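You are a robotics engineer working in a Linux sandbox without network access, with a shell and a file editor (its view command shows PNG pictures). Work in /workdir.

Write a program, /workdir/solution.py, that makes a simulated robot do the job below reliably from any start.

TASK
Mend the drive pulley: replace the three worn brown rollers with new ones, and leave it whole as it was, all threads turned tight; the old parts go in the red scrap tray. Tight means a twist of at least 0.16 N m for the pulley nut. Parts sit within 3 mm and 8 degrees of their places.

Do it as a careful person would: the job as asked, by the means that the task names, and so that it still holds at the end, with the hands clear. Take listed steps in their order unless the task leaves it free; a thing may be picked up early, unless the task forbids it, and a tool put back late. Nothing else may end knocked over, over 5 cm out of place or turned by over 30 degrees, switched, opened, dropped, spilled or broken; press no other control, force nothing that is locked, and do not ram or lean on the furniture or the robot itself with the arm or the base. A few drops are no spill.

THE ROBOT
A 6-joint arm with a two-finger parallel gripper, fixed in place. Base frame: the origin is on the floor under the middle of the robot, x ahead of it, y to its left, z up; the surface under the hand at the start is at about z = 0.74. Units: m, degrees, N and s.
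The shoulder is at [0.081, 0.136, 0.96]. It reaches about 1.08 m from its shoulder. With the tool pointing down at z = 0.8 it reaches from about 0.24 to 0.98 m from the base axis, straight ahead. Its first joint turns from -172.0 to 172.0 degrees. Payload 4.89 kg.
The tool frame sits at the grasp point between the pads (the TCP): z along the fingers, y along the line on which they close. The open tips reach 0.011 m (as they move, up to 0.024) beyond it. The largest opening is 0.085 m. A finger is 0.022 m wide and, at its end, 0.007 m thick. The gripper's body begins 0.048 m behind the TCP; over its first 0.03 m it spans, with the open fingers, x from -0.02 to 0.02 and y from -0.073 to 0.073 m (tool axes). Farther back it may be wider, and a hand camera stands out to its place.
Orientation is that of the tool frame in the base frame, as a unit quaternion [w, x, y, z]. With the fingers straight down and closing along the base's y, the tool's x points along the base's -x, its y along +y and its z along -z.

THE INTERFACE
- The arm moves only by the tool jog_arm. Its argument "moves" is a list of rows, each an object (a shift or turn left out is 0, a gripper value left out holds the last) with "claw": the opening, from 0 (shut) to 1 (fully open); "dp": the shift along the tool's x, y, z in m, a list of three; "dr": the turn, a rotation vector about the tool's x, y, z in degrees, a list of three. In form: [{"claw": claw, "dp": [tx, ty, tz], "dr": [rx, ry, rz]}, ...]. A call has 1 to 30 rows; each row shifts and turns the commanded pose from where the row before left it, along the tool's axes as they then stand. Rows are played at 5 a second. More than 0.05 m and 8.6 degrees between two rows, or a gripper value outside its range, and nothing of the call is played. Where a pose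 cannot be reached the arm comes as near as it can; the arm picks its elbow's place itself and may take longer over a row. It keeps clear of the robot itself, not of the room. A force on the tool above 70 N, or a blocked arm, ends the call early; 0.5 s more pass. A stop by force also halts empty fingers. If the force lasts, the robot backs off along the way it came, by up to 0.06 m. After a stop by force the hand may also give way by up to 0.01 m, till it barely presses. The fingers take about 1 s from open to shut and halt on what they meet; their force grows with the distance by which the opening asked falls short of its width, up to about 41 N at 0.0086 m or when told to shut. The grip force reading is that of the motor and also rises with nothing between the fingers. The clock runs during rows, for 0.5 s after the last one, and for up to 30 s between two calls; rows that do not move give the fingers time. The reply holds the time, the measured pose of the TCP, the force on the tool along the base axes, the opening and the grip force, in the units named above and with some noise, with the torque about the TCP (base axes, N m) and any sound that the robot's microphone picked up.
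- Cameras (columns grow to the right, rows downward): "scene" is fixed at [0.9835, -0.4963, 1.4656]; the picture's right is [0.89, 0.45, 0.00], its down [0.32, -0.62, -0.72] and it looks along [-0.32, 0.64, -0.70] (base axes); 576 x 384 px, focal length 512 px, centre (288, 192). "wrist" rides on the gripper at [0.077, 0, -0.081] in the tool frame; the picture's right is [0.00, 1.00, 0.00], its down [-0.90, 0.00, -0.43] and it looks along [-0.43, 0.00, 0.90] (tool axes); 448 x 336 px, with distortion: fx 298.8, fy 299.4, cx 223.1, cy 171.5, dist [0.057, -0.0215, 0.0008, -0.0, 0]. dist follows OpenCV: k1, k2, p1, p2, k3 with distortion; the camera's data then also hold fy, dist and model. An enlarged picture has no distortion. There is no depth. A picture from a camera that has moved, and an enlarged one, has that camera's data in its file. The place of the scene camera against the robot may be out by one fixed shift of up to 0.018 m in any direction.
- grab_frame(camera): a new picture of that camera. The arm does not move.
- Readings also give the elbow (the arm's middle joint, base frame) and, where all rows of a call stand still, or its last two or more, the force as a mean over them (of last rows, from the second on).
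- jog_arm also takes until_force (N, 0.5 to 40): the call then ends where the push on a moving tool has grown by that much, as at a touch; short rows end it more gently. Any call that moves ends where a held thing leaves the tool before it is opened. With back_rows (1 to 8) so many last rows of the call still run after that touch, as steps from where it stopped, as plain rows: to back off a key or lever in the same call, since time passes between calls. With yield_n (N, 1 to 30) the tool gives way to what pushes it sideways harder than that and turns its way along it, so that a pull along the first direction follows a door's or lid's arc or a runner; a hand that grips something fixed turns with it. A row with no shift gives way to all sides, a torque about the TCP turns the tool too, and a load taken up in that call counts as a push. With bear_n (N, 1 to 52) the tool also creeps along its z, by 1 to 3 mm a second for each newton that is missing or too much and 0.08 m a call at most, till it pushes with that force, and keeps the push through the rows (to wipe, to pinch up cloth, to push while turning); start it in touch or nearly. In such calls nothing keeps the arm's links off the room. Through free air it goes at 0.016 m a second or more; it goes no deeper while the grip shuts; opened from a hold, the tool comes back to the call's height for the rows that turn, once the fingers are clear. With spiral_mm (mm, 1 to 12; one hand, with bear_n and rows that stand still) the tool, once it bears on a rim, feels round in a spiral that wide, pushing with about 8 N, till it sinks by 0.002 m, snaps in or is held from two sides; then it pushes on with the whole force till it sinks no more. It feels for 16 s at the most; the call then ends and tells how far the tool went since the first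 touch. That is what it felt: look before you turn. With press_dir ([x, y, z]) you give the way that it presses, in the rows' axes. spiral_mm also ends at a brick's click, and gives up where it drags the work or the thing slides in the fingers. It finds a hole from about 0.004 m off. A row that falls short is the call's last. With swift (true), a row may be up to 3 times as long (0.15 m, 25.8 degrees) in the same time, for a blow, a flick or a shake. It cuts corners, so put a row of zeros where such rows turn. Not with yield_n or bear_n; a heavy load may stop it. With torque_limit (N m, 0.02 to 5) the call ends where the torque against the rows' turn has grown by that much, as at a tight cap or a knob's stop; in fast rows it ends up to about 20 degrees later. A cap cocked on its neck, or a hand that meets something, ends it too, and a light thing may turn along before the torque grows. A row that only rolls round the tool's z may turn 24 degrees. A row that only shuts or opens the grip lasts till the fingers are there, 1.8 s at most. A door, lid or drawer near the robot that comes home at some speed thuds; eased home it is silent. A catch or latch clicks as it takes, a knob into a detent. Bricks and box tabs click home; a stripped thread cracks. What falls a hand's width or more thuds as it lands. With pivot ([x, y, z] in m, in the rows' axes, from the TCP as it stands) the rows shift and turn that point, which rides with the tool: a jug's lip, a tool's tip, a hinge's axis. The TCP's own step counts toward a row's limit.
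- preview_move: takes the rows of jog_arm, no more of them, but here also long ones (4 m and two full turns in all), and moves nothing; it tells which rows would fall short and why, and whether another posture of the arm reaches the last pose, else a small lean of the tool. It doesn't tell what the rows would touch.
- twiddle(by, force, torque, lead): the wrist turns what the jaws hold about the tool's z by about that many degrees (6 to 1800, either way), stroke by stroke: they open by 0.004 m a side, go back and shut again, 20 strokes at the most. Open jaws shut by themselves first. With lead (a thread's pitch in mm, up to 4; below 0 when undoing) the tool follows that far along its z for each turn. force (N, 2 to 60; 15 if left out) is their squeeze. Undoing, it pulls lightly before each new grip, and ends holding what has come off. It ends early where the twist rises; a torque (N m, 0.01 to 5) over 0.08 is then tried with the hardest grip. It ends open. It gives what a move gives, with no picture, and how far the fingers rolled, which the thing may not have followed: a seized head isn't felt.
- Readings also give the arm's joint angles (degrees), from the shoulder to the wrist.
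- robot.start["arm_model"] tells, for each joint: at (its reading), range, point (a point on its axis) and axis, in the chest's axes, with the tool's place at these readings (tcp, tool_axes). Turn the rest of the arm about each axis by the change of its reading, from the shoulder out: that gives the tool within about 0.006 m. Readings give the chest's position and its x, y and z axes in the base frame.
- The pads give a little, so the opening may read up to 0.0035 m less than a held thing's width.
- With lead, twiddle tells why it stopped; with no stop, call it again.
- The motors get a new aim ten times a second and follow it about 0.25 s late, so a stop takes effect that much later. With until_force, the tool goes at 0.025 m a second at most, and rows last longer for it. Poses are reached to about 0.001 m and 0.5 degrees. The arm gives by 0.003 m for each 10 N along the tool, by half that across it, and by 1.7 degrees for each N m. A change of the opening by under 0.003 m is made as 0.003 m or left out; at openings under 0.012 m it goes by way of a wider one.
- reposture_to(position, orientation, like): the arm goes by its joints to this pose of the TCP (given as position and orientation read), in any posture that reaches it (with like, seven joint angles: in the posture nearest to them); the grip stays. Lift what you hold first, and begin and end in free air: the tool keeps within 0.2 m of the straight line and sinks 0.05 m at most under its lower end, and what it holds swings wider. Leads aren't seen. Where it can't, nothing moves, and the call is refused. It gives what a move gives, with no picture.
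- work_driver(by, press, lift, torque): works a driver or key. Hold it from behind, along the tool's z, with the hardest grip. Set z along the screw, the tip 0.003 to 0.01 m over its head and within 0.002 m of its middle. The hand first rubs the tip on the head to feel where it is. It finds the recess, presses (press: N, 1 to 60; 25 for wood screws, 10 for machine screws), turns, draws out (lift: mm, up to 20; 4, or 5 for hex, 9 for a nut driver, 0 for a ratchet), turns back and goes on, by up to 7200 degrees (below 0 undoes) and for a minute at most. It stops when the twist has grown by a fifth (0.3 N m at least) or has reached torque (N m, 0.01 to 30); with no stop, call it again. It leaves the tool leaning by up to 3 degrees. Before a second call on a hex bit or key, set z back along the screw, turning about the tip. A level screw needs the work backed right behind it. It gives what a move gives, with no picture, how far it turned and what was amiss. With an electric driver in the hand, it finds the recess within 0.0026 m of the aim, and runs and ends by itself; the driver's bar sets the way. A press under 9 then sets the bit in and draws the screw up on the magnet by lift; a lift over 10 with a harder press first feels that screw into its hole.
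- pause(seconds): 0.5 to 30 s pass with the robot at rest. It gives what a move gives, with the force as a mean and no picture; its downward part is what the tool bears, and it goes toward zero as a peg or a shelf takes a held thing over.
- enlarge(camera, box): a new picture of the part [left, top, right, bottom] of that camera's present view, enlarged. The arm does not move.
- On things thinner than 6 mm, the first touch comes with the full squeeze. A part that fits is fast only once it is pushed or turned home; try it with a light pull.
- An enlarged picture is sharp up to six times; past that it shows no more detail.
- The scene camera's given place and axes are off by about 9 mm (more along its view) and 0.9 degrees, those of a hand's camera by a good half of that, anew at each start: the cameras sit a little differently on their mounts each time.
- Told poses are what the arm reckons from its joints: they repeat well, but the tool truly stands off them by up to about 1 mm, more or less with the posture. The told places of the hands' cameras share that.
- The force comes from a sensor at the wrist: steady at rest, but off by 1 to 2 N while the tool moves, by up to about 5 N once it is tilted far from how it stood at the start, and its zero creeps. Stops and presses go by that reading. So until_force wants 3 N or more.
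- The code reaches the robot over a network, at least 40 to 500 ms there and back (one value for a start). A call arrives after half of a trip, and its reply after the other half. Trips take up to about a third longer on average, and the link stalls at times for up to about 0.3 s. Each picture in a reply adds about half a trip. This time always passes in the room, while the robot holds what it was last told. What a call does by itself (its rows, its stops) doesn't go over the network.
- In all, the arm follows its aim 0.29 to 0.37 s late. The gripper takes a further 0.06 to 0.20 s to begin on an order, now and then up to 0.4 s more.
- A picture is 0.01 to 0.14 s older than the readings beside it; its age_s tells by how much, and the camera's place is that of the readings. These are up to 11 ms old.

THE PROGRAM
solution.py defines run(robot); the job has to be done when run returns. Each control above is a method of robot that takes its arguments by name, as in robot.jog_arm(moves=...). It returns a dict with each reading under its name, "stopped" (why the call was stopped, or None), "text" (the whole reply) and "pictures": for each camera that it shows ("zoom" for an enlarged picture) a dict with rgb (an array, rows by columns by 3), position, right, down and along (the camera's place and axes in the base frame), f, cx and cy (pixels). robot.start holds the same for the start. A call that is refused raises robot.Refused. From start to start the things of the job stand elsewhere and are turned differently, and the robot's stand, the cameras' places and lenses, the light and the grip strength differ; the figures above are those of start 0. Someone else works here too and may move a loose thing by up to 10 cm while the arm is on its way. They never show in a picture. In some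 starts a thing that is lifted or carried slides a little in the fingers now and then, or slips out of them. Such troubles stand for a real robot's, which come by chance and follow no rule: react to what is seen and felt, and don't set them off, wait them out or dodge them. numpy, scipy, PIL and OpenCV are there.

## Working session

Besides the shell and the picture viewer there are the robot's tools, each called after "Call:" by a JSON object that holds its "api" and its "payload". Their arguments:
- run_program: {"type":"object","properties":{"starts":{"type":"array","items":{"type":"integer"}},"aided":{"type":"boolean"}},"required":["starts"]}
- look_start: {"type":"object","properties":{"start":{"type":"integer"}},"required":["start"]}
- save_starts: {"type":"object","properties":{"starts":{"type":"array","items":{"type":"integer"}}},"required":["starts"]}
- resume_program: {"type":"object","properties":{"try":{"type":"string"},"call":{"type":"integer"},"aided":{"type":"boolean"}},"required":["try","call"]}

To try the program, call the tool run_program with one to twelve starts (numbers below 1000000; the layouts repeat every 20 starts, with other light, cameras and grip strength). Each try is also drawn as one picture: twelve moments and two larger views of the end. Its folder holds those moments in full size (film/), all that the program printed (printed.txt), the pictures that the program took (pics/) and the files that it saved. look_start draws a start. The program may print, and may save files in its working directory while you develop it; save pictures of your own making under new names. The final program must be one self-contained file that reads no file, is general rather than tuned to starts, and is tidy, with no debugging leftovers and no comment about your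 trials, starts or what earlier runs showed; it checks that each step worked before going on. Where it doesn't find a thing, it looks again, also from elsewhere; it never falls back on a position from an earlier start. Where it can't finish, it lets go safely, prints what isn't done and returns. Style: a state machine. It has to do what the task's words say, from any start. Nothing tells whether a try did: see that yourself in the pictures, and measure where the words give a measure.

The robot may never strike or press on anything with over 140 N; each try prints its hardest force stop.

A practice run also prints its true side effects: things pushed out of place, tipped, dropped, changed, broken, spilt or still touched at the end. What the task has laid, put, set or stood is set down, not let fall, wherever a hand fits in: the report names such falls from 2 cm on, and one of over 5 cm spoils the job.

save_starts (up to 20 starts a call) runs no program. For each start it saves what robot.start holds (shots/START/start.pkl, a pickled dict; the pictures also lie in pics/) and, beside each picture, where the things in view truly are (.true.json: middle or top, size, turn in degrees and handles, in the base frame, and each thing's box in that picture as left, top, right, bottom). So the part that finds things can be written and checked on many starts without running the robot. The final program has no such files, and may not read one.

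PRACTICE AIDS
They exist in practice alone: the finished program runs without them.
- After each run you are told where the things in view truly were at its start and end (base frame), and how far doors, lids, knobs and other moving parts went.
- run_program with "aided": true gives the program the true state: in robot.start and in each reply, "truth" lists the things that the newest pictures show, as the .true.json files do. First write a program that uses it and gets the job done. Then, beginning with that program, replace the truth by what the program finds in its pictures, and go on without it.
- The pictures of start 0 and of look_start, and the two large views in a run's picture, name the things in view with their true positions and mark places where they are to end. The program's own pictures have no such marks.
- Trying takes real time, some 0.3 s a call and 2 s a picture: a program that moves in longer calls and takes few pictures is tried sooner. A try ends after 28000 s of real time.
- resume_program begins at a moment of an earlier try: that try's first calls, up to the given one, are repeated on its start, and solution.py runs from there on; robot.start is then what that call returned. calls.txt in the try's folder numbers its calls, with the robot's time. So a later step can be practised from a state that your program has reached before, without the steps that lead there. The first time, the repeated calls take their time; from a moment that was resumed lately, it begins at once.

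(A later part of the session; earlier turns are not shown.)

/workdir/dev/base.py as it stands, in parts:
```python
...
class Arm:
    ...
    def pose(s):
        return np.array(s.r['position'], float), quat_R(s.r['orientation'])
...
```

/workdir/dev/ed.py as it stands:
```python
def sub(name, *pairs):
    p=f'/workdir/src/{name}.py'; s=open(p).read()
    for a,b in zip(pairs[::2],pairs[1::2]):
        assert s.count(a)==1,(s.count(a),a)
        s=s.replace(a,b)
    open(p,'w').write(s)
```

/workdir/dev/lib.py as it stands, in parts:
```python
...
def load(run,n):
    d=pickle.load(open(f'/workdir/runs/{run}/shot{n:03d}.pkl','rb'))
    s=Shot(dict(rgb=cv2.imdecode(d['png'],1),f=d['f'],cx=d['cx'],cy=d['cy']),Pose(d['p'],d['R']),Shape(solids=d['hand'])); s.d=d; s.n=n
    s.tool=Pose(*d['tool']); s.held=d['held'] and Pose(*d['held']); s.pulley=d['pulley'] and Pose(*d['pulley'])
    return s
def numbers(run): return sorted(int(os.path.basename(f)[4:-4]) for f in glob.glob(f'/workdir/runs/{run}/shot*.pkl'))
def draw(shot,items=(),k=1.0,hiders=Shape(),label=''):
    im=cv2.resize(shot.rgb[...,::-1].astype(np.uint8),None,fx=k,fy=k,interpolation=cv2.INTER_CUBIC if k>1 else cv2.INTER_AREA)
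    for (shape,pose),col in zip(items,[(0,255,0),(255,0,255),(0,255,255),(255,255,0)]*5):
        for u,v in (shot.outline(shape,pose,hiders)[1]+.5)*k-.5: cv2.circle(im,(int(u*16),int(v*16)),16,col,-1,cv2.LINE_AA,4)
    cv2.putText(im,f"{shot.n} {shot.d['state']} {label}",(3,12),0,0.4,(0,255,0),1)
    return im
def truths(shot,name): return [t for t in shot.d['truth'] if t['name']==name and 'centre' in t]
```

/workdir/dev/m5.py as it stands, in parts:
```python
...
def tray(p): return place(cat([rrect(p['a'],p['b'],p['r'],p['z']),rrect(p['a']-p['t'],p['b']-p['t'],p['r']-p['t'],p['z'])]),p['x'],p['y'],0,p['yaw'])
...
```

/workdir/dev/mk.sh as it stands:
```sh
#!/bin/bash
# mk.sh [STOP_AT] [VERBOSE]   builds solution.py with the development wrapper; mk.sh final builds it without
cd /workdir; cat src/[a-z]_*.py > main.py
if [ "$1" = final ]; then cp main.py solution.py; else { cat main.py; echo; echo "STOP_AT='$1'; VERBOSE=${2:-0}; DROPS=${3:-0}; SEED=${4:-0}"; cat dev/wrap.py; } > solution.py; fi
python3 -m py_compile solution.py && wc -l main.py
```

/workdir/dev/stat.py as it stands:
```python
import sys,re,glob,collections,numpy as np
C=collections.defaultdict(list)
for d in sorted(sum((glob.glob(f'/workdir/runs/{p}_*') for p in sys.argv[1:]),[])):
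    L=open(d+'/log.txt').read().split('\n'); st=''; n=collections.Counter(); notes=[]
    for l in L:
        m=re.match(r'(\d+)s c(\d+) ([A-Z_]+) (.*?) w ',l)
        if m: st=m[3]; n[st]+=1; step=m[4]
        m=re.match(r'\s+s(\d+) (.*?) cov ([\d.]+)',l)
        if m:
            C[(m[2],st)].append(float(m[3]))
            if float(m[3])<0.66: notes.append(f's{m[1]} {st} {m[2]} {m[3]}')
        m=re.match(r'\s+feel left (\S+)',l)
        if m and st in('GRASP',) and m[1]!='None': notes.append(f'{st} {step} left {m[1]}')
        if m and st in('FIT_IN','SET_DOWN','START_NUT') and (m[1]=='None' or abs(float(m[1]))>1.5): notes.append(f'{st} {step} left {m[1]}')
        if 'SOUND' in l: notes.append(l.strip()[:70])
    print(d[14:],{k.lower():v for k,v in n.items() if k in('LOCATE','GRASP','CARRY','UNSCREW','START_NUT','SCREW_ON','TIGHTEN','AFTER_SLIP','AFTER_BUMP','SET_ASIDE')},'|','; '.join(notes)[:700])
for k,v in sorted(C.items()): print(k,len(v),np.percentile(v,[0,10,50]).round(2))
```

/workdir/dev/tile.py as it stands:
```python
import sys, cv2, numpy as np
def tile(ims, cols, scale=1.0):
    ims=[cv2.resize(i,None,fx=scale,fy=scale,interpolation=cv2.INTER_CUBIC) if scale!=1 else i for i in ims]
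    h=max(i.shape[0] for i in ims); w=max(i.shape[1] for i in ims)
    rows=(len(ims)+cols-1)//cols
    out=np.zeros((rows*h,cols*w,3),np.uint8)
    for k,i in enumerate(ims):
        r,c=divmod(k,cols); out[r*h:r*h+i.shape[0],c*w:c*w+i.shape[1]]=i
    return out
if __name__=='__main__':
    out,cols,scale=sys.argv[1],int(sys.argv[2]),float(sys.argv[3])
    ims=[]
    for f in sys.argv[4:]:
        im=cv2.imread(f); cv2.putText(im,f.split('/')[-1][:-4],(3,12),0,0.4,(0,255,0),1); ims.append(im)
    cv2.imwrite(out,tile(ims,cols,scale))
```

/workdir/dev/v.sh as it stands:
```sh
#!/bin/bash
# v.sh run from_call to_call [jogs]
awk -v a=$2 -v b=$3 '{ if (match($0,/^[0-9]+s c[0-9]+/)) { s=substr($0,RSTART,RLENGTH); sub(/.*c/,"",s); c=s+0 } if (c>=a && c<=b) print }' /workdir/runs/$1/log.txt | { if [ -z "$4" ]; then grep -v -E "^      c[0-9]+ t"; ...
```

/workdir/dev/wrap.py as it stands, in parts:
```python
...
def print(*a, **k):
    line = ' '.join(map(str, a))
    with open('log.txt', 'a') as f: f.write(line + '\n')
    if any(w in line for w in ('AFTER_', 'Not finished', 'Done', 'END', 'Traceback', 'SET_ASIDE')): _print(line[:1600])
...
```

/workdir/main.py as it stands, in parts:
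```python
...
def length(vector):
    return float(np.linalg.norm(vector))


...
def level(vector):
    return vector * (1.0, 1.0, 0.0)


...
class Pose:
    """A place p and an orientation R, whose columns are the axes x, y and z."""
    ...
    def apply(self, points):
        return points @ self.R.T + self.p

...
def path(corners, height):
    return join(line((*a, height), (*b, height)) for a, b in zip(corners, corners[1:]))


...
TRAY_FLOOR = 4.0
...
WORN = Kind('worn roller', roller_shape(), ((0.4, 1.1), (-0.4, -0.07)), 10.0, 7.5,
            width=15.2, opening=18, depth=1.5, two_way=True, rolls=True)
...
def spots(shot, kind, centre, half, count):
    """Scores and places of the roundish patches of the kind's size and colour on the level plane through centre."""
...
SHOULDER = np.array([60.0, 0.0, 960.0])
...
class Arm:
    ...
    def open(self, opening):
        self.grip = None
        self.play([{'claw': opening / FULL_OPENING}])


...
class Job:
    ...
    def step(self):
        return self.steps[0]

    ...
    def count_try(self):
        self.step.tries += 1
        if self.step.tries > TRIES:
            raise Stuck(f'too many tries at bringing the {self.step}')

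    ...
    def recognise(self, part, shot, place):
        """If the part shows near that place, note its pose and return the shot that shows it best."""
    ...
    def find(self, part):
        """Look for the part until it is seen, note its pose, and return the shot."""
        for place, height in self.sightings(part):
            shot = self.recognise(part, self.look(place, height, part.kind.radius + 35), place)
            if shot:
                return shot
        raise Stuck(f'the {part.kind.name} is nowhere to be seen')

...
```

View /workdir/runs/027_start112/film.png

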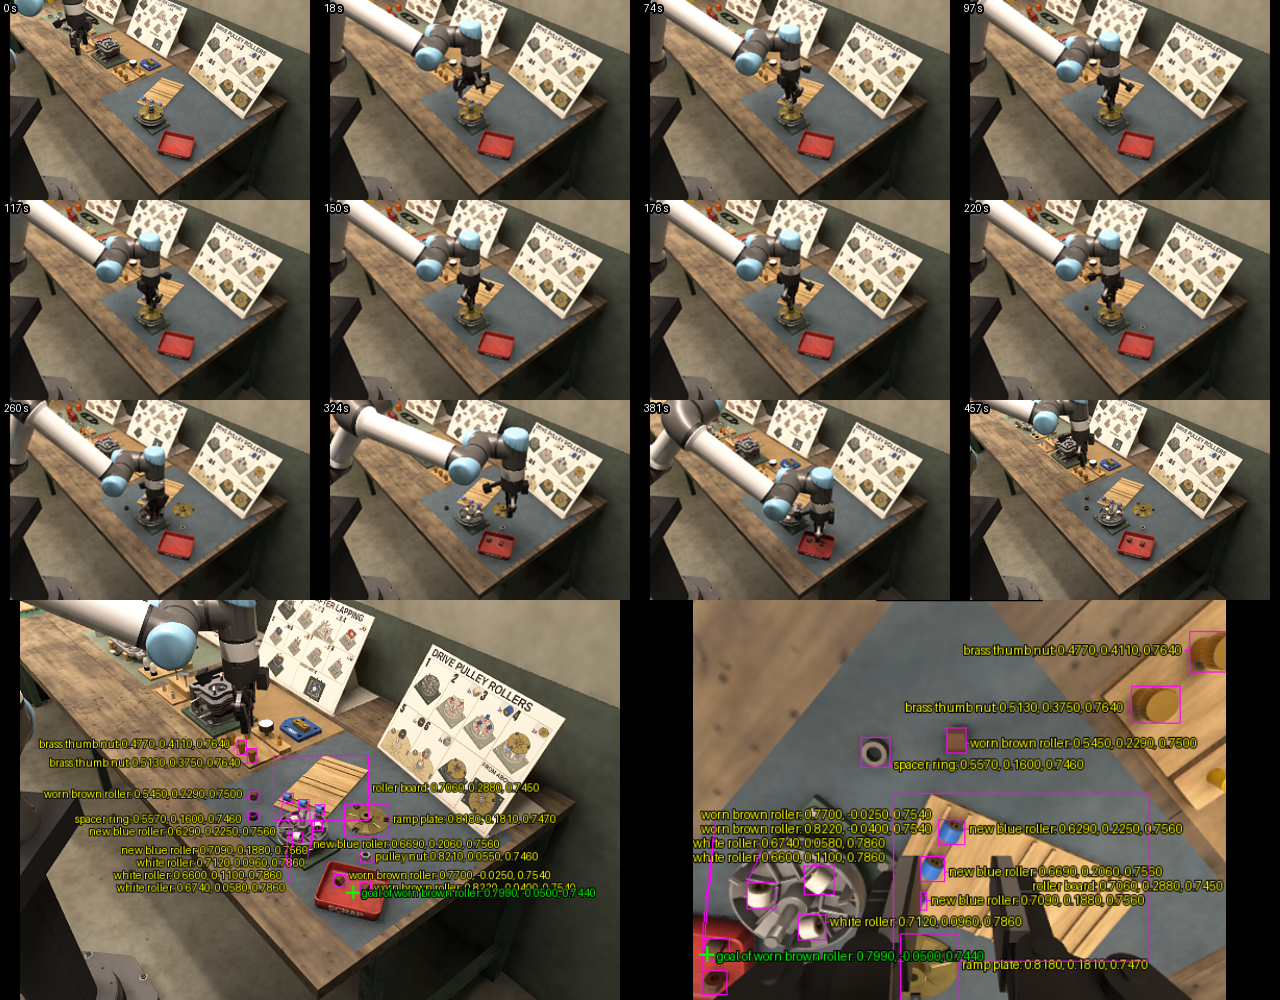

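```bash
cd /workdir/dev && cat > t_tray.py <<'E'
from lib import *
for run in sorted(os.path.basename(d) for p in ('027',) for d in glob.glob(f'/workdir/runs/{p}_*')):
    k=0
    for n in numbers(run):
        d=pickle.load(open(f'/workdir/runs/{run}/shot{n:03d}.pkl','rb'))
        if d['state']!='carry' or k>2: continue
        k+=1
        s=load(run,n); tray=[Pose(*p) for name,p in d['parts'] if name=='scrap tray'][0]
        T=[np.array(t['centre'])*1e3 for t in truths(s,'worn brown roller') if t['centre'][2]<0.77]
        sp=spots(s,WORN,tray.p+Z*4,60,4)
        print(run,n,len(T),[(round(float(c),2),round(min([999]+[length(level(p-t)) for t in T]))) for c,p in sp])
E
python3 t_tray.py
```

```text
027_start110 117 0 [(0.15, 999), (0.12, 999), (0.08, 999), (0.08, 999)]
027_start110 132 1 [(0.48, 1), (0.14, 52), (0.09, 71), (0.06, 60)]
027_start110 152 2 [(0.44, 1), (0.33, 2), (0.09, 75), (0.08, 21)]
027_start111 117 0 [(0.16, 999), (0.15, 999), (0.13, 999), (0.1, 999)]
027_start111 132 1 [(0.4, 2), (0.16, 52), (0.1, 21), (0.08, 87)]
027_start111 147 2 [(0.36, 3), (0.27, 2), (0.16, 21), (0.09, 80)]
027_start112 117 0 [(0.22, 999), (0.08, 999), (0.05, 999), (0.02, 999)]
027_start112 132 1 [(0.43, 1), (0.24, 55), (0.15, 78), (0.11, 31)]
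027_start112 147 2 [(0.32, 2), (0.29, 3), (0.23, 22), (0.16, 56)]
027_start113 117 0 [(0.08, 999), (0.01, 999), (0.01, 999), (0.01, 999)]
027_start113 132 1 [(0.42, 1), (0.13, 77), (0.12, 80), (0.05, 54)]
027_start113 147 2 [(0.43, 0), (0.31, 1), (0.13, 55), (0.09, 49)]
027_start114 117 0 [(0.1, 999), (0.07, 999), (0.04, 999), (0.04, 999)]
027_start114 132 1 [(0.48, 1), (0.09, 50), (0.07, 70), (0.06, 74)]
027_start114 147 2 [(0.46, 1), (0.32, 2), (0.07, 74), (0.05, 19)]
027_start115 117 0 [(0.09, 999), (0.07, 999), (0.06, 999), (0.06, 999)]
027_start115 132 1 [(0.35, 1), (0.1, 45), (0.09, 21), (0.09, 79)]
027_start115 147 2 [(0.32, 1), (0.3, 2), (0.13, 45), (0.11, 23)]
027_start116 118 0 [(0.13, 999), (0.09, 999), (0.08, 999), (0.08, 999)]
027_start116 133 1 [(0.48, 1), (0.11, 72), (0.08, 53), (0.08, 70)]
027_start116 148 2 [(0.41, 2), (0.31, 2), (0.1, 22), (0.1, 74)]
027_start117 117 0 [(0.04, 999), (0.02, 999)]
027_start117 132 1 [(0.28, 5), (0.12, 26), (0.1, 26), (0.09, 46)]
027_start117 147 2 [(0.37, 2), (0.35, 3), (0.07, 51), (0.02, 22)]
027_start118 117 0 [(0.15, 999), (0.13, 999), (0.09, 999), (0.07, 999)]
027_start118 132 1 [(0.41, 2), (0.1, 83), (0.1, 72), (0.1, 80)]
027_start118 147 2 [(0.35, 1), (0.31, 0), (0.14, 72), (0.06, 43)]
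027_start119 117 0 [(0.16, 999), (0.15, 999), (0.11, 999), (0.09, 999)]
027_start119 132 1 [(0.39, 2), (0.16, 52), (0.14, 90), (0.11, 25)]
027_start119 147 2 [(0.29, 3), (0.22, 3), (0.11, 82), (0.1, 24)]
```

```bash
cd /workdir/dev && python3 - <<'E'
from ed import sub
sub('e_job',
'''        self.find(self.tray)
        places = [self.tray.pose.apply(np.array([x, y, 0.0])) for x in (-32, 0, 32) for y in (-18, 18)]
        free = [place for place in places if all(length(level(place - old.pose.p)) > 30 for old in self.scrapped)]
        return np.append(min(free or places, key=lambda place: length(place - SHOULDER))[:2], self.bench + TRAY_FLOOR)
''','''        """The nearest place on the tray's floor that is clear of what lies there and of what the hand has met."""
        self.look_into_tray()
        filled = [roller.pose.p for roller in self.scrapped] + [miss.p for miss in self.step.misses]

        def merit(place):
            return min([30] + [length(level(place - other)) for other in filled]) - length(place - SHOULDER) / 100

        places = [self.tray.pose.apply(np.array([x, y, 0.0])) for x in (-32, 0, 32) for y in (-18, 18)]
        return np.append(max(places, key=merit)[:2], self.bench + TRAY_FLOOR)
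''',
'''            shot = self.find(self.tray)
            for roller in [one for one in self.scrapped if not self.recognise(one, shot, one.pose.p)]:
                self.find(roller)
''','''            for roller in self.look_into_tray():
                self.find(roller)
''',
'''    def note(self, part, pose):''','''    def look_into_tray(self):
        """Find the tray and the scrapped rollers in it, and return those that do not show there."""
        shot = self.find(self.tray)
        places = [place for _, place in spots(shot, WORN, self.tray.pose.p + Z * TRAY_FLOOR, 60, len(self.scrapped))]
        return [roller for roller in self.scrapped
                if not any(self.recognise(roller, shot, place) for place in [roller.pose.p, *places])]

    def note(self, part, pose):''',
'''        self.count_try()
        if self.goal != 'tray':
            self.mat.block''','''        self.count_try()
        if self.goal == 'tray':
            self.step.misses += (self.aim,)
        else:
            self.mat.block''',
"# the tool's poses in which the fingers did not get the part","# the tool's poses in which it did not get the part, or not set it down")
E
cd .. && dev/mk.sh none 1; dev/v.sh 027_start117 238 275 | cut -c1-140;  python3 dev/stat.py 027 | cut -c1-420 | grep -E "^027" | sed -E 's/s[0-9]+ (SURVEY|FIND_PULLEY) drive pulley [0-9.]+; //g' | cut -c1-300
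```

```text
1574 main.py
470s c238 CARRY spacer ring to the pulley w 22.1 z 766.0 roll 11
      SOUND 473.2 heard: thud
474s c241 AFTER_SLIP spacer ring to the pulley w 0.0 z 876.5 roll 11
474s c241 LOCATE spacer ring to the pulley w 0.0 z 876.5 roll 11
    s243 spacer ring cov 0.18 at[657.1 -476.3 745.9] yaw 29.7 axis[-0.00 0.01 1.00] err[33.1 -35.3 -0.1] yaw -130 tilt 0
    s244 spacer ring cov 0.75 at[652.2 -462.2 750.7] yaw 0.3 axis[1.00 0.01 0.00] err[28.2 -21.2 4.7] yaw -130 tilt 0
    s244 spacer ring cov 0.75 at[652.2 -462.3 750.6] yaw 0.3 axis[1.00 0.01 0.00] err[28.2 -21.3 4.6] yaw -130 tilt 0
    s244 spacer ring cov 0.58 at[655.3 -460.6 739.6] yaw 0.0 axis[-0.01 0.01 1.00] err[31.3 -19.6 -6.4] yaw -130 tilt 0
    s244 spacer ring cov 0.59 at[655.5 -459.6 736.0] yaw 0.0 axis[0.01 -0.01 1.00] err[31.5 -18.6 -10.0] yaw -130 tilt 0
    s245 spacer ring cov 0.20 at[635.0 -514.4 750.7] yaw 173.6 axis[1.00 -0.06 -0.00] err[11.0 -73.4 4.7] yaw -130 tilt 0
    s245 spacer ring cov 0.33 at[637.4 -511.8 754.3] yaw 0.0 axis[0.94 -0.02 0.33] err[13.4 -70.8 8.3] yaw -130 tilt 0
476s c245 APPROACH spacer ring to the pulley w 85.2 z 875.8 roll 11
    s247 spacer ring cov 0.34 at[662.2 -460.7 751.0] yaw -1.9 axis[1.00 -0.03 0.01] err[38.2 -19.7 5.0] yaw -130 tilt 0
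    joint at[652.1 -461.5 758.2] yaw 0.8 axis[1.00 0.01 0.00] err[28.1 -20.5 12.2] yaw -130 tilt 0 cov[0.75 0.23]
    s244 spacer ring cov 0.75 at[652.1 -461.5 758.2] yaw 0.8 axis[1.00 0.01 0.00] 
    s247 spacer ring cov 0.25 at[651.7 -461.2 758.2] yaw 0.8 axis[1.00 0.01 0.00] err[27.7 -20.2 12.2] yaw -130 tilt 0
483s c247 LOCATE spacer ring to the pulley w 30.7 z 798.5 roll -54
    s250 spacer ring cov 0.48 at[650.9 -462.1 750.6] yaw 0.3 axis[1.00 0.01 0.00] err[26.9 -21.1 4.6] yaw -130 tilt 0
    s251 spacer ring cov 1.00 at[624.4 -441.0 741.0] yaw -0.0 axis[-0.00 -0.03 1.00] err[0.4 -0.0 -5.0] yaw -130 tilt 0
    s251 spacer ring cov 1.00 at[624.5 -440.7 739.4] yaw -0.0 axis[-0.00 -0.07 1.00] err[0.5 0.3 -6.6] yaw -130 tilt 0
486s c251 APPROACH spacer ring to the pulley w 85.2 z 875.5 roll -54
    s253 spacer ring cov 0.96 at[624.7 -442.1 743.8] yaw 0.3 axis[0.01 -0.03 1.00] err[0.7 -1.1 -2.2] yaw -130 tilt 0
    joint at[624.4 -441.5 745.0] yaw 0.0 axis[0.01 -0.02 1.00] err[0.4 -0.5 -1.0] yaw -130 tilt 0 cov[0.98 0.96]
    s251 spacer ring cov 0.95 at[624.3 -441.5 745.0] yaw 0.0 axis[0.01 -0.02 1.00] 
    s253 spacer ring cov 0.97 at[624.5 -441.5 745.0] yaw 0.0 axis[0.01 -0.02 1.00] err[0.5 -0.5 -1.0] yaw -130 tilt 0
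491s c253 GRASP spacer ring to the pulley w 33.6 z 790.6 roll 11
    feel left None off[0.5 0.3 0.3] F 0.0
497s c256 CARRY spacer ring to the pulley w 21.6 z 765.8 roll 11
501s c258 ALIGN spacer ring to the pulley w 21.6 z 868.5 roll 12
    s259 spacer ring cov 0.91 at[695.6 -520.1 847.7] yaw -0.3 axis[-0.00 0.00 1.00] err[0.6 -0.1 -1.3] yaw -131 tilt 2
    s259 spacer ring cov 0.91 at[695.7 -520.3 847.4] yaw -0.3 axis[-0.00 0.01 1.00] err[0.7 -0.3 -1.6] yaw -131 tilt 2
    s259 spacer ring cov 0.91 at[695.8 -520.5 847.1] yaw -0.2 axis[0.00 0.01 1.00] err[0.8 -0.5 -1.9] yaw -131 tilt 2
    s259 spacer ring cov 0.91 at[695.9 -520.7 846.9] yaw -0.3 axis[-0.00 0.01 1.00] err[0.9 -0.7 -2.1] yaw -131 tilt 2
501s c259 FIT_IN spacer ring to the pulley w 21.6 z 868.5 roll 12
    feel left -0.5 off[-0.0 -0.2 -0.5] F 0.1
507s c261 RELEASE spacer ring to the pulley w 21.6 z 837.0 roll 11
    s264 spacer ring cov 0.93 at[694.5 -519.3 816.7] yaw -0.3 axis[-0.00 0.02 1.00] err[0.5 0.7 -0.3] yaw -131 tilt 0
510s c264 LOCATE pulley nut to the pulley w 30.5 z 866.3 roll 11
    s266 pulley nut cov 0.92 at[653.3 -657.5 746.2] yaw 90.0 axis[-0.01 0.01 1.00] err[0.3 -0.5 0.2] yaw -30 tilt 0
513s c266 APPROACH pulley nut to the pulley w 85.2 z 876.0 roll 11
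    s268 pulley nut cov 0.95 at[653.4 -657.4 746.1] yaw 89.7 axis[-0.01 0.01 1.00] err[0.4 -0.4 0.1] yaw -30 tilt 0
    joint at[653.5 -657.7 745.6] yaw 89.6 axis[-0.01 0.02 1.00] err[0.5 -0.7 -0.4] yaw -30 tilt 0 cov[0.95 0.95]
    s266 pulley nut cov 0.95 at[653.4 -657.7 745.6] yaw 89.6 axis[-0.01 0.02 1.00] 
    s268 pulley nut cov 0.95 at[653.5 -657.7 745.6] yaw 89.6 axis[-0.01 0.02 1.00] err[0.5 -0.7 -0.4] yaw -30 tilt 0
516s c268 GRASP pulley nut to the pulley w 31.7 z 797.7 roll 4
    feel left None off[-0.1 0.0 0.1] F -0.2
522s c271 CARRY pulley nut to the pulley w 18.7 z 767.2 roll 4
528s c273 ALIGN pulley nut to the pulley w 18.7 z 868.6 roll -109
    s274 pulley nut cov 0.96 at[695.0 -519.6 847.0] yaw -149.4 axis[-0.00 0.00 1.00] err[0.0 0.4 -1.0] yaw 90 tilt 1
    s274 pulley nut cov 0.98 at[695.5 -518.8 845.9] yaw -149.3 axis[-0.01 -0.01 1.00] err[0.5 1.2 -2.1] yaw 90 tilt 1
    s274 pulley nut cov 0.98 at[695.6 -518.7 845.8] yaw -149.3 axis[-0.01 -0.01 1.00] err[0.6 1.3 -2.2] yaw 90 tilt 1
    s274 pulley nut cov 0.98 at[695.7 -518.6 845.5] yaw -149.2 axis[-0.01 -0.01 1.00] err[0.7 1.4 -2.5] yaw 90 tilt 1
528s c274 START_NUT pulley nut to the pulley w 18.7 z 868.6 roll -109
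    feel left -0.3 off[0.2 0.2 -0.3] F 0.2
027_start110 {'locate': 13, 'grasp': 13, 'unscrew': 8, 'carry': 12, 'start_nut': 1, 'screw_on': 7, 'tighten': 1} | s9 SURVEY drive pulley 0
027_start111 {'locate': 12, 'grasp': 12, 'unscrew': 8, 'carry': 12, 'start_nut': 1, 'screw_on': 7, 'tighten': 1} | s9 SURVEY drive pul
027_start112 {'locate': 6, 'grasp': 6, 'unscrew': 8, 'carry': 16} | s9 SURVEY dri
027_start113 {'locate': 13, 'grasp': 12, 'unscrew': 8, 'carry': 12, 'start_nut': 1, 'screw_on': 7, 'tighten': 1} | s9 SURVEY drive pul
027_start114 {'locate': 12, 'grasp': 12, 'unscrew': 8, 'carry': 12, 'start_nut': 1, 'screw_on': 7, 'tighten': 1} | 
027_start115 {'locate': 12, 'grasp': 12, 'unscrew': 8, 'carry': 12, 'start_nut': 1, 'screw_on': 7, 'tighten': 1} | s9 S
027_start116 {'locate': 12, 'grasp': 12, 'unscrew': 8, 'carry': 12, 'start_nut': 1, 'screw_on': 7, 'tighten': 1} | s9 SURVEY drive pul
027_start117 {'locate': 15, 'grasp': 13, 'unscrew': 8, 'carry': 13, 'after_slip': 1, 'start_nut': 1, 'screw_on': 7, 'tighten': 1} | s9
027_start118 {'locate': 12, 'grasp': 12, 'unscrew': 8, 'carry': 12, 'start_nut': 1, 'screw_on': 7, 'tighten': 1} | s9 SURVEY drive pulley 0
027_start119 {'locate': 12, 'grasp': 12, 'unscrew': 8, 'carry': 12, 'start_nut': 1, 'screw_on': 7, 'tighten': 1} | s9 SURVEY drive pulley 0
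```

```bash
cd /workdir && dev/mk.sh none 1 0.1 1
```

```text
1574 main.py
```

Call:
{"api": "run_program", "payload": {"starts": [20412,31873,47704,58125,66026,71937,83248,99259], "aided": true}}

```text
start 20412: the program ran to its end; ended at 586 s after 301 calls; force stops 0; side effects: none; picture: runs/028_start20412/film.png
truly, at the start (base frame, m): new blue roller middle [0.629, 0.225, 0.756], turned -115.0 degrees; new blue roller middle [0.669, 0.206, 0.756], turned -115.0 degrees; new blue roller middle [0.709, 0.188, 0.756], turned -115.0 degrees; white roller middle [0.66, 0.11, 0.786], turned 135.0 degrees; ramp plate middle [0.682, 0.088, 0.804], turned -45.0 degrees; spacer ring middle [0.682, 0.088, 0.817], turned -45.0 degrees; pulley nut middle [0.682, 0.088, 0.829], turned -45.0 degrees; red scrap tray top [0.799, -0.05, 0.744], turned -11.0 degrees; brass thumb nut middle [0.442, 0.446, 0.764], turned -45.0 degrees; brass thumb nut middle [0.477, 0.482, 0.764], turned -45.0 degrees; brass thumb nut middle [0.477, 0.411, 0.764], turned -45.0 degrees; pressure gauge middle [0.531, 0.489, 0.77], turned -45.0 degrees; brass thumb nut middle [0.513, 0.375, 0.764], turned -45.0 degrees; nut board middle [0.508, 0.443, 0.748], turned -45.0 degrees; yellow air inlet middle [0.573, 0.446, 0.766], turned -45.0 degrees; blue test plate middle [0.612, 0.551, 0.754], turned -45.0 degrees
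truly, at the end (base frame, m): ramp plate middle [0.682, 0.088, 0.804], turned -45.0 degrees; spacer ring middle [0.682, 0.089, 0.817], turned -30.0 degrees; pulley nut middle [0.682, 0.088, 0.829], turned 116.0 degrees; worn brown roller middle [0.763, -0.061, 0.754], turned -30.0 degrees; worn brown roller middle [0.773, -0.027, 0.754], turned -30.0 degrees; worn brown roller middle [0.798, -0.069, 0.754], turned 150.0 degrees; red scrap tray top [0.799, -0.05, 0.744], turned -11.0 degrees; red scrap tray middle [0.799, -0.05, 0.754], turned -11.0 degrees; roller board middle [0.706, 0.288, 0.745], turned -25.0 degrees
Done: the worn rollers are in the tray, the new ones are in, and the pulley nut is tight.
END t 585.8 bench 739.62 calls 301

start 31873: the program ran to its end; ended at 476 s after 226 calls; force stops 0; side effects: none; picture: runs/028_start31873/film.png
truly, at the start (base frame, m): new blue roller middle [0.673, -0.225, 0.756], turned 179.0 degrees; new blue roller middle [0.672, -0.269, 0.756], turned 179.0 degrees; new blue roller middle [0.671, -0.313, 0.756], turned 179.0 degrees; ramp plate middle [0.695, -0.42, 0.804], turned -90.0 degrees; spacer ring middle [0.695, -0.42, 0.817], turned -90.0 degrees; pulley nut middle [0.695, -0.42, 0.829], turned -90.0 degrees; red scrap tray top [0.749, -0.621, 0.744], turned -108.0 degrees; brass thumb nut middle [0.778, -0.097, 0.764], turned -90.0 degrees; brass thumb nut middle [0.778, -0.047, 0.764], turned -90.0 degrees; brass thumb nut middle [0.778, 0.003, 0.764], turned -90.0 degrees; brass thumb nut middle [0.828, 0.003, 0.764], turned -90.0 degrees; roller board middle [0.762, -0.271, 0.745], turned -91.0 degrees; nut board middle [0.823, -0.046, 0.748], turned -90.0 degrees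; pressure gauge middle [0.871, -0.03, 0.77], turned -90.0 degrees
truly, at the end (base frame, m): new blue roller middle [0.673, -0.225, 0.756], turned 179.0 degrees; new blue roller middle [0.672, -0.269, 0.756], turned 179.0 degrees; new blue roller middle [0.712, -0.39, 0.791], turned 137.0 degrees; white roller middle [0.723, -0.436, 0.786], turned -30.0 degrees; white roller middle [0.693, -0.388, 0.788], turned 89.0 degrees; white roller middle [0.668, -0.435, 0.786], turned -150.0 degrees; ramp plate middle [0.644, -0.561, 0.747], turned -89.0 degrees; spacer ring middle [0.62, -0.336, 0.746], turned -89.0 degrees; pulley nut middle [0.836, -0.396, 0.746], turned 0.0 degrees; worn brown roller middle [0.721, -0.648, 0.754], turned -90.0 degrees; worn brown roller middle [0.74, -0.583, 0.754], turned -60.0 degrees; worn brown roller middle [0.73, -0.615, 0.754], turned 120.0 degrees; red scrap tray top [0.749, -0.621, 0.744], turned -108.0 degrees; roller board middle [0.762, -0.271, 0.745], turned -91.0 degrees; red scrap tray middle [0.749, -0.621, 0.754], turned -108.0 degrees; brass thumb nut middle [0.778, -0.097, 0.764], turned -90.0 degrees
381s c168 AFTER_SLIP new roller to the pulley w 0.0 z 856.0 roll -71 F 0.7 T 0.0
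Not finished: too many tries at bringing the new roller to the pulley.
END t 476.1 bench 739.62 calls 226

start 47704: the program ran to its end; ended at 629 s after 323 calls; force stops 0; side effects: none; picture: runs/028_start47704/film.png
truly, at the start (base frame, m): new blue roller middle [0.708, -0.349, 0.756], turned 149.0 degrees; new blue roller middle [0.685, -0.386, 0.756], turned 149.0 degrees; new blue roller middle [0.662, -0.424, 0.756], turned 149.0 degrees; ramp plate middle [0.645, -0.57, 0.804], turned -90.0 degrees; spacer ring middle [0.645, -0.57, 0.817], turned -90.0 degrees; pulley nut middle [0.645, -0.57, 0.829], turned -90.0 degrees; red scrap tray top [0.617, -0.768, 0.744], turned -68.0 degrees
truly, at the end (base frame, m): ramp plate middle [0.645, -0.57, 0.804], turned -90.0 degrees; spacer ring middle [0.645, -0.569, 0.817], turned -89.0 degrees; pulley nut middle [0.645, -0.57, 0.829], turned 72.0 degrees; worn brown roller middle [0.635, -0.763, 0.754], turned -60.0 degrees; worn brown roller middle [0.591, -0.748, 0.754], turned -59.0 degrees; worn brown roller middle [0.624, -0.733, 0.754], turned 120.0 degrees; red scrap tray top [0.617, -0.768, 0.744], turned -68.0 degrees; red scrap tray middle [0.617, -0.768, 0.754], turned -68.0 degrees; roller board middle [0.762, -0.433, 0.745], turned -121.0 degrees
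346s c166 AFTER_SLIP new roller to the pulley w 0.0 z 876.1 roll -72 F -0.2 T 0.0
Done: the worn rollers are in the tray, the new ones are in, and the pulley nut is tight.
END t 629.4 bench 739.92 calls 323

start 58125: the program ran to its end; ended at 747 s after 333 calls; force stops 0; side effects: none; picture: runs/028_start58125/film.png
truly, at the start (base frame, m): new blue roller middle [0.568, -0.173, 0.756], turned 163.0 degrees; new blue roller middle [0.555, -0.215, 0.756], turned 163.0 degrees; new blue roller middle [0.542, -0.257, 0.756], turned 163.0 degrees; ramp plate middle [0.545, -0.37, 0.804], turned -90.0 degrees; spacer ring middle [0.545, -0.37, 0.817], turned -90.0 degrees; pulley nut middle [0.545, -0.37, 0.829], turned -90.0 degrees; red scrap tray top [0.479, -0.52, 0.744], turned -54.0 degrees; brass thumb nut middle [0.628, -0.047, 0.764], turned -90.0 degrees; brass thumb nut middle [0.628, 0.003, 0.764], turned -90.0 degrees; brass thumb nut middle [0.628, 0.053, 0.764], turned -90.0 degrees; roller board middle [0.641, -0.242, 0.745], turned -107.0 degrees; yellow air inlet middle [0.721, -0.04, 0.766], turned -90.0 degrees; pressure gauge middle [0.721, 0.02, 0.77], turned -90.0 degrees; nut board middle [0.673, 0.004, 0.748], turned -90.0 degrees; brass thumb nut middle [0.678, 0.053, 0.764], turned -90.0 degrees; blue test plate middle [0.822, 0.007, 0.754], turned -90.0 degrees
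truly, at the end (base frame, m): ramp plate middle [0.545, -0.37, 0.804], turned -90.0 degrees; spacer ring middle [0.544, -0.369, 0.817], turned -59.0 degrees; pulley nut middle [0.545, -0.37, 0.829], turned 130.0 degrees; worn brown roller middle [0.465, -0.532, 0.754], turned -60.0 degrees; worn brown roller middle [0.444, -0.503, 0.754], turned -60.0 degrees; worn brown roller middle [0.476, -0.485, 0.754], turned 120.0 degrees; red scrap tray top [0.479, -0.52, 0.744], turned -54.0 degrees; red scrap tray middle [0.479, -0.52, 0.754], turned -54.0 degrees; roller board middle [0.641, -0.242, 0.745], turned -107.0 degrees
501s c221 AFTER_SLIP ramp plate to the pulley w 0.0 z 834.4 roll -9 F -0.8 T -0.01
570s c254 AFTER_SLIP spacer ring to the pulley w 0.0 z 877.1 roll 8 F -0.3 T -0.01
Done: the worn rollers are in the tray, the new ones are in, and the pulley nut is tight.
END t 746.6 bench 739.92 calls 333

start 66026: the program ran to its end; ended at 604 s after 300 calls; force stops 0; side effects: none; picture: runs/028_start66026/film.png
truly, at the start (base frame, m): new blue roller middle [0.752, -0.405, 0.756], turned -170.0 degrees; new blue roller middle [0.76, -0.448, 0.756], turned -170.0 degrees; new blue roller middle [0.768, -0.492, 0.756], turned -170.0 degrees; ramp plate middle [0.645, -0.52, 0.804], turned -90.0 degrees; spacer ring middle [0.645, -0.52, 0.817], turned -90.0 degrees; pulley nut middle [0.645, -0.52, 0.829], turned -90.0 degrees; red scrap tray top [0.594, -0.358, 0.744], turned -59.0 degrees; red scrap tray middle [0.594, -0.358, 0.754], turned -59.0 degrees; brass thumb nut middle [0.728, -0.197, 0.764], turned -90.0 degrees
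truly, at the end (base frame, m): ramp plate middle [0.645, -0.52, 0.804], turned -91.0 degrees; spacer ring middle [0.645, -0.52, 0.817], turned -92.0 degrees; pulley nut middle [0.645, -0.52, 0.829], turned 69.0 degrees; worn brown roller middle [0.578, -0.366, 0.754], turned -60.0 degrees; worn brown roller middle [0.56, -0.339, 0.754], turned -60.0 degrees; worn brown roller middle [0.595, -0.323, 0.754], turned 150.0 degrees; red scrap tray top [0.594, -0.358, 0.744], turned -59.0 degrees; red scrap tray middle [0.594, -0.358, 0.754], turned -59.0 degrees; brass thumb nut middle [0.728, -0.197, 0.764], turned -90.0 degrees; roller board middle [0.849, -0.433, 0.745], turned -80.0 degrees; brass thumb nut middle [0.728, -0.147, 0.764], turned -90.0 degrees; yellow air inlet middle [0.821, -0.19, 0.766], turned -90.0 degrees; nut board middle [0.773, -0.146, 0.748], turned -90.0 degrees; brass thumb nut middle [0.728, -0.097, 0.764], turned -90.0 degrees; pressure gauge middle [0.821, -0.13, 0.77], turned -90.0 degrees; brass thumb nut middle [0.778, -0.097, 0.764], turned -90.0 degrees
Done: the worn rollers are in the tray, the new ones are in, and the pulley nut is tight.
END t 604.3 bench 739.92 calls 300

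start 71937: the program ran to its end; ended at 830 s after 448 calls; force stops 0; side effects: none; picture: runs/028_start71937/film.png
truly, at the start (base frame, m): new blue roller middle [0.782, -0.417, 0.756], turned -176.0 degrees; new blue roller middle [0.785, -0.461, 0.756], turned -176.0 degrees; new blue roller middle [0.788, -0.504, 0.756], turned -176.0 degrees; ramp plate middle [0.695, -0.52, 0.804], turned -90.0 degrees; spacer ring middle [0.695, -0.52, 0.817], turned -90.0 degrees; pulley nut middle [0.695, -0.52, 0.829], turned -90.0 degrees; red scrap tray top [0.764, -0.68, 0.744], turned -105.0 degrees
truly, at the end (base frame, m): ramp plate middle [0.695, -0.519, 0.804], turned -90.0 degrees; spacer ring middle [0.695, -0.52, 0.817], turned -91.0 degrees; pulley nut middle [0.695, -0.52, 0.829], turned 69.0 degrees; worn brown roller middle [0.75, -0.674, 0.754], turned -90.0 degrees; worn brown roller middle [0.76, -0.643, 0.751], turned 156.0 degrees; worn brown roller middle [0.744, -0.707, 0.754], turned -59.0 degrees; red scrap tray top [0.766, -0.681, 0.744], turned -105.0 degrees; red scrap tray middle [0.766, -0.681, 0.754], turned -105.0 degrees; roller board middle [0.874, -0.454, 0.745], turned -86.0 degrees
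262s c118 AFTER_SLIP worn roller to the tray w 0.0 z 920.8 roll -78 F 0.4 T -0.01
381s c194 AFTER_SLIP worn roller to the tray w 0.0 z 801.8 roll 40 F 0.7 T -0.03
591s c319 AFTER_SLIP new roller to the pulley w 0.0 z 837.9 roll -48 F 0.5 T -0.03
648s c354 AFTER_SLIP ramp plate to the pulley w 0.0 z 876.8 roll 1 F 1.0 T -0.02
Done: the worn rollers are in the tray, the new ones are in, and the pulley nut is tight.
END t 829.9 bench 739.92 calls 448

start 83248: the program ran to its end; ended at 672 s after 337 calls; force stops 0; side effects: none; picture: runs/028_start83248/film.png
truly, at the start (base frame, m): new blue roller middle [0.525, -0.357, 0.756], turned 150.0 degrees; new blue roller middle [0.503, -0.395, 0.756], turned 150.0 degrees; new blue roller middle [0.481, -0.433, 0.756], turned 150.0 degrees; ramp plate middle [0.495, -0.57, 0.804], turned -90.0 degrees; pulley nut middle [0.495, -0.57, 0.829], turned -90.0 degrees; red scrap tray top [0.561, -0.747, 0.744], turned -89.0 degrees; brass thumb nut middle [0.578, -0.147, 0.764], turned -90.0 degrees; brass thumb nut middle [0.578, -0.197, 0.764], turned -90.0 degrees; brass thumb nut middle [0.628, -0.147, 0.764], turned -90.0 degrees; brass thumb nut middle [0.578, -0.247, 0.764], turned -90.0 degrees; pressure gauge middle [0.671, -0.18, 0.77], turned -90.0 degrees; nut board middle [0.623, -0.196, 0.748], turned -90.0 degrees; yellow air inlet middle [0.671, -0.24, 0.766], turned -90.0 degrees; small lapped valve middle [0.624, 0.185, 0.78], turned -90.0 degrees
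truly, at the end (base frame, m): ramp plate middle [0.495, -0.569, 0.804], turned -90.0 degrees; pulley nut middle [0.495, -0.57, 0.829], turned 69.0 degrees; worn brown roller middle [0.542, -0.745, 0.751], turned -77.0 degrees; worn brown roller middle [0.538, -0.712, 0.754], turned 119.0 degrees; worn brown roller middle [0.576, -0.71, 0.754], turned 121.0 degrees; red scrap tray top [0.561, -0.747, 0.744], turned -89.0 degrees; red scrap tray middle [0.561, -0.747, 0.754], turned -89.0 degrees; roller board middle [0.581, -0.44, 0.745], turned -120.0 degrees; drive pulley leaflet middle [0.935, -0.593, 0.873], turned -97.0 degrees
320s c148 AFTER_SLIP worn roller to the tray w 0.0 z 913.9 roll 24 F -1.0 T 0.02
Done: the worn rollers are in the tray, the new ones are in, and the pulley nut is tight.
END t 672.0 bench 740.12 calls 337

start 99259: the program ran to its end; ended at 872 s after 434 calls; force stops 0; side effects: none; picture: runs/028_start99259/film.png
truly, at the start (base frame, m): new blue roller middle [0.537, -0.166, 0.756], turned 170.0 degrees; new blue roller middle [0.53, -0.21, 0.756], turned 170.0 degrees; new blue roller middle [0.523, -0.253, 0.756], turned 170.0 degrees; ramp plate middle [0.545, -0.37, 0.804], turned -90.0 degrees; spacer ring middle [0.545, -0.37, 0.817], turned -90.0 degrees; pulley nut middle [0.545, -0.37, 0.829], turned -90.0 degrees; red scrap tray top [0.603, -0.538, 0.744], turned -72.0 degrees; brass thumb nut middle [0.628, -0.047, 0.764], turned -90.0 degrees; brass thumb nut middle [0.628, 0.003, 0.764], turned -90.0 degrees; roller board middle [0.618, -0.225, 0.745], turned -100.0 degrees; brass thumb nut middle [0.628, 0.053, 0.764], turned -90.0 degrees; yellow air inlet middle [0.721, -0.04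, 0.766], turned -90.0 degrees; pressure gauge middle [0.721, 0.02, 0.77], turned -90.0 degrees; brass thumb nut middle [0.678, 0.053, 0.764], turned -90.0 degrees; nut board middle [0.673, 0.004, 0.748], turned -90.0 degrees
truly, at the end (base frame, m): new blue roller middle [0.545, -0.401, 0.786], turned 90.0 degrees; ramp plate middle [0.545, -0.369, 0.804], turned -90.0 degrees; spacer ring middle [0.546, -0.37, 0.817], turned -94.0 degrees; pulley nut middle [0.545, -0.37, 0.829], turned 71.0 degrees; worn brown roller middle [0.586, -0.544, 0.754], turned -59.0 degrees; worn brown roller middle [0.575, -0.512, 0.754], turned -60.0 degrees; worn brown roller middle [0.611, -0.503, 0.754], turned 120.0 degrees; red scrap tray top [0.603, -0.538, 0.744], turned -72.0 degrees; red scrap tray middle [0.603, -0.538, 0.754], turned -72.0 degrees; roller board middle [0.619, -0.225, 0.745], turned -100.0 degrees
451s c207 AFTER_SLIP new roller to the pulley w 0.0 z 817.5 roll -30 F -0.6 T 0.02
524s c256 SET_ASIDE new roller to the pulley w 14.4 z 787.4 roll -24 F 0.8 T 0.07
531s c259 AFTER_SLIP new roller to the pulley w 0.0 z 809.9 roll -1 F -0.7 T 0.02
592s c291 AFTER_SLIP new roller to the pulley w 0.0 z 785.7 roll 67 F 1.0 T 0.01
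Done: the worn rollers are in the tray, the new ones are in, and the pulley nut is tight.
END t 871.4 bench 739.72 calls 434
```

```bash
cd /workdir; grep -H "SIMULATED" runs/028_*/log.txt | sed -E 's/runs.028_//; s/.log.txt: */ /; s/ j7.*SIM/ SIM/' ; dev/v.sh 028_start31873 166 230 | grep -E "^[0-9]+s|feel|joint" | cut -c1-130; cd dev; python3 - <<'E'
from lib import *
run='028_start31873'
N=[n for n in numbers(run) if n>168][:9]
cv2.imwrite('/tmp/a.png',np.vstack([np.hstack([cv2.resize(draw(load(run,n)),(448,336)) for n in N[i:i+3]]) for i in (0,3)]))
E
```

```text
start31873 c167 t379.6 jog10 p[722.8 -403.7 856.0] SIMULATED drop at row 6 of 10
start47704 c165 t345.2 jog13 p[674.6 -533.0 876.0] SIMULATED drop at row 6 of 13
start58125 c220 t499.4 jog5 p[703.9 -412.0 834.4] SIMULATED drop at row 2 of 5
start58125 c253 t569.0 jog11 p[588.8 -464.3 877.1] SIMULATED drop at row 1 of 11
start71937 c117 t261.0 jog9 p[720.4 -546.3 920.8] SIMULATED drop at row 4 of 9
start71937 c193 t380.2 jog16 p[748.9 -658.8 801.8] SIMULATED drop at row 14 of 16
start71937 c318 t589.8 jog5 p[788.5 -504.4 837.9] SIMULATED drop at row 2 of 5
start71937 c353 t646.9 jog13 p[694.7 -401.7 876.8] SIMULATED drop at row 3 of 13
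start83248 c147 t319.2 jog12 p[506.4 -640.2 913.9] SIMULATED drop at row 4 of 12
start99259 c206 t450.1 jog5 p[529.0 -209.4 817.5] SIMULATED drop at row 1 of 5
381s c168 AFTER_SLIP new roller to the pulley w 0.0 z 856.0 roll -71
381s c168 LOCATE new roller to the pulley w 0.0 z 856.0 roll -71
383s c171 APPROACH new roller to the pulley w 85.2 z 875.1 roll -71
    joint at[714.8 -390.4 790.9] yaw 150.6 axis[-0.87 0.48 0.02] err[2.8 -0.4 -0.1] yaw 137 tilt 106 cov[0.74 0.44]
389s c173 LOCATE new roller to the pulley w 24.4 z 860.4 roll 78
392s c176 APPROACH new roller to the pulley w 85.2 z 876.0 roll 78
    joint at[713.8 -389.2 790.3] yaw -122.2 axis[0.48 0.88 -0.02] err[1.8 0.8 -0.7] yaw 137 tilt 106 cov[0.79 0.55]
396s c178 LOCATE new roller to the pulley w 23.7 z 859.5 roll -9
399s c181 APPROACH new roller to the pulley w 84.8 z 875.3 roll -9
    joint at[712.3 -388.8 794.9] yaw -120.1 axis[-0.46 -0.83 0.31] err[0.3 1.2 3.9] yaw 137 tilt 106 cov[0.83 0.80]
404s c183 GRASP new roller to the pulley w 24.8 z 858.2 roll -6
    feel left 16.4 off[2.8 5.1 15.3] F 0.3
410s c186 LOCATE new roller to the pulley w 24.8 z 858.0 roll -5
412s c189 APPROACH new roller to the pulley w 85.2 z 876.1 roll -5
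    joint at[711.7 -389.2 793.3] yaw -119.4 axis[-0.47 -0.82 0.33] err[-0.3 0.8 2.3] yaw 137 tilt 106 cov[0.52 0.89]
417s c191 GRASP new roller to the pulley w 24.1 z 857.2 roll -5
    feel left 19.2 off[3.3 5.6 18.1] F 0.2
422s c193 LOCATE new roller to the pulley w 24.1 z 856.9 roll -3
424s c196 APPROACH new roller to the pulley w 85.2 z 876.3 roll -3
    joint at[713.5 -388.2 789.7] yaw -120.1 axis[0.48 0.88 -0.03] err[1.5 1.8 -1.3] yaw 137 tilt 106 cov[0.88 0.69]
428s c198 GRASP new roller to the pulley w 24.4 z 859.2 roll -10
    feel left 18.1 off[-0.2 0.3 18.1] F 0.7
433s c200 LOCATE new roller to the pulley w 24.4 z 859.6 roll -12
435s c203 APPROACH new roller to the pulley w 85.2 z 875.7 roll -12
    joint at[713.5 -388.3 789.0] yaw -118.5 axis[0.45 0.89 -0.04] err[1.5 1.7 -2.0] yaw 137 tilt 106 cov[0.79 0.80]
440s c205 GRASP new roller to the pulley w 24.4 z 859.8 roll -13
    feel left 18.9 off[0.1 0.2 18.9] F 0.6
445s c207 LOCATE new roller to the pulley w 24.4 z 859.6 roll -13
447s c209 APPROACH new roller to the pulley w 85.2 z 876.0 roll -13
    joint at[713.1 -388.9 789.6] yaw -118.5 axis[0.46 0.89 -0.07] err[1.1 1.1 -1.4] yaw 137 tilt 106 cov[0.52 0.90]
450s c211 GRASP new roller to the pulley w 23.7 z 857.4 roll -10
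    feel left 18.7 off[4.9 -0.7 18.0] F 1.7
455s c213 LOCATE new roller to the pulley w 23.7 z 857.8 roll -9
456s c216 APPROACH new roller to the pulley w 85.2 z 875.3 roll -10
    joint at[713.2 -388.4 790.1] yaw -120.1 axis[0.38 0.92 -0.05] err[1.2 1.6 -0.9] yaw 137 tilt 106 cov[0.58 0.92]
462s c218 LOCATE new roller to the pulley w 24.1 z 860.2 roll -12
465s c221 APPROACH new roller to the pulley w 84.8 z 875.2 roll -12
    joint at[712.1 -389.0 793.7] yaw -120.1 axis[-0.46 -0.83 0.32] err[0.1 1.0 2.7] yaw 137 tilt 106 cov[0.83 0.81]
470s c223 GRASP new roller to the pulley w 23.7 z 858.0 roll -5
    feel left 18.4 off[3.8 6.0 17.1] F 0.2
475s c225 LOCATE new roller to the pulley w 23.7 z 858.0 roll -5
475s c225 GIVE_UP new roller to the pulley w 23.7 z 858.0 roll -5
```

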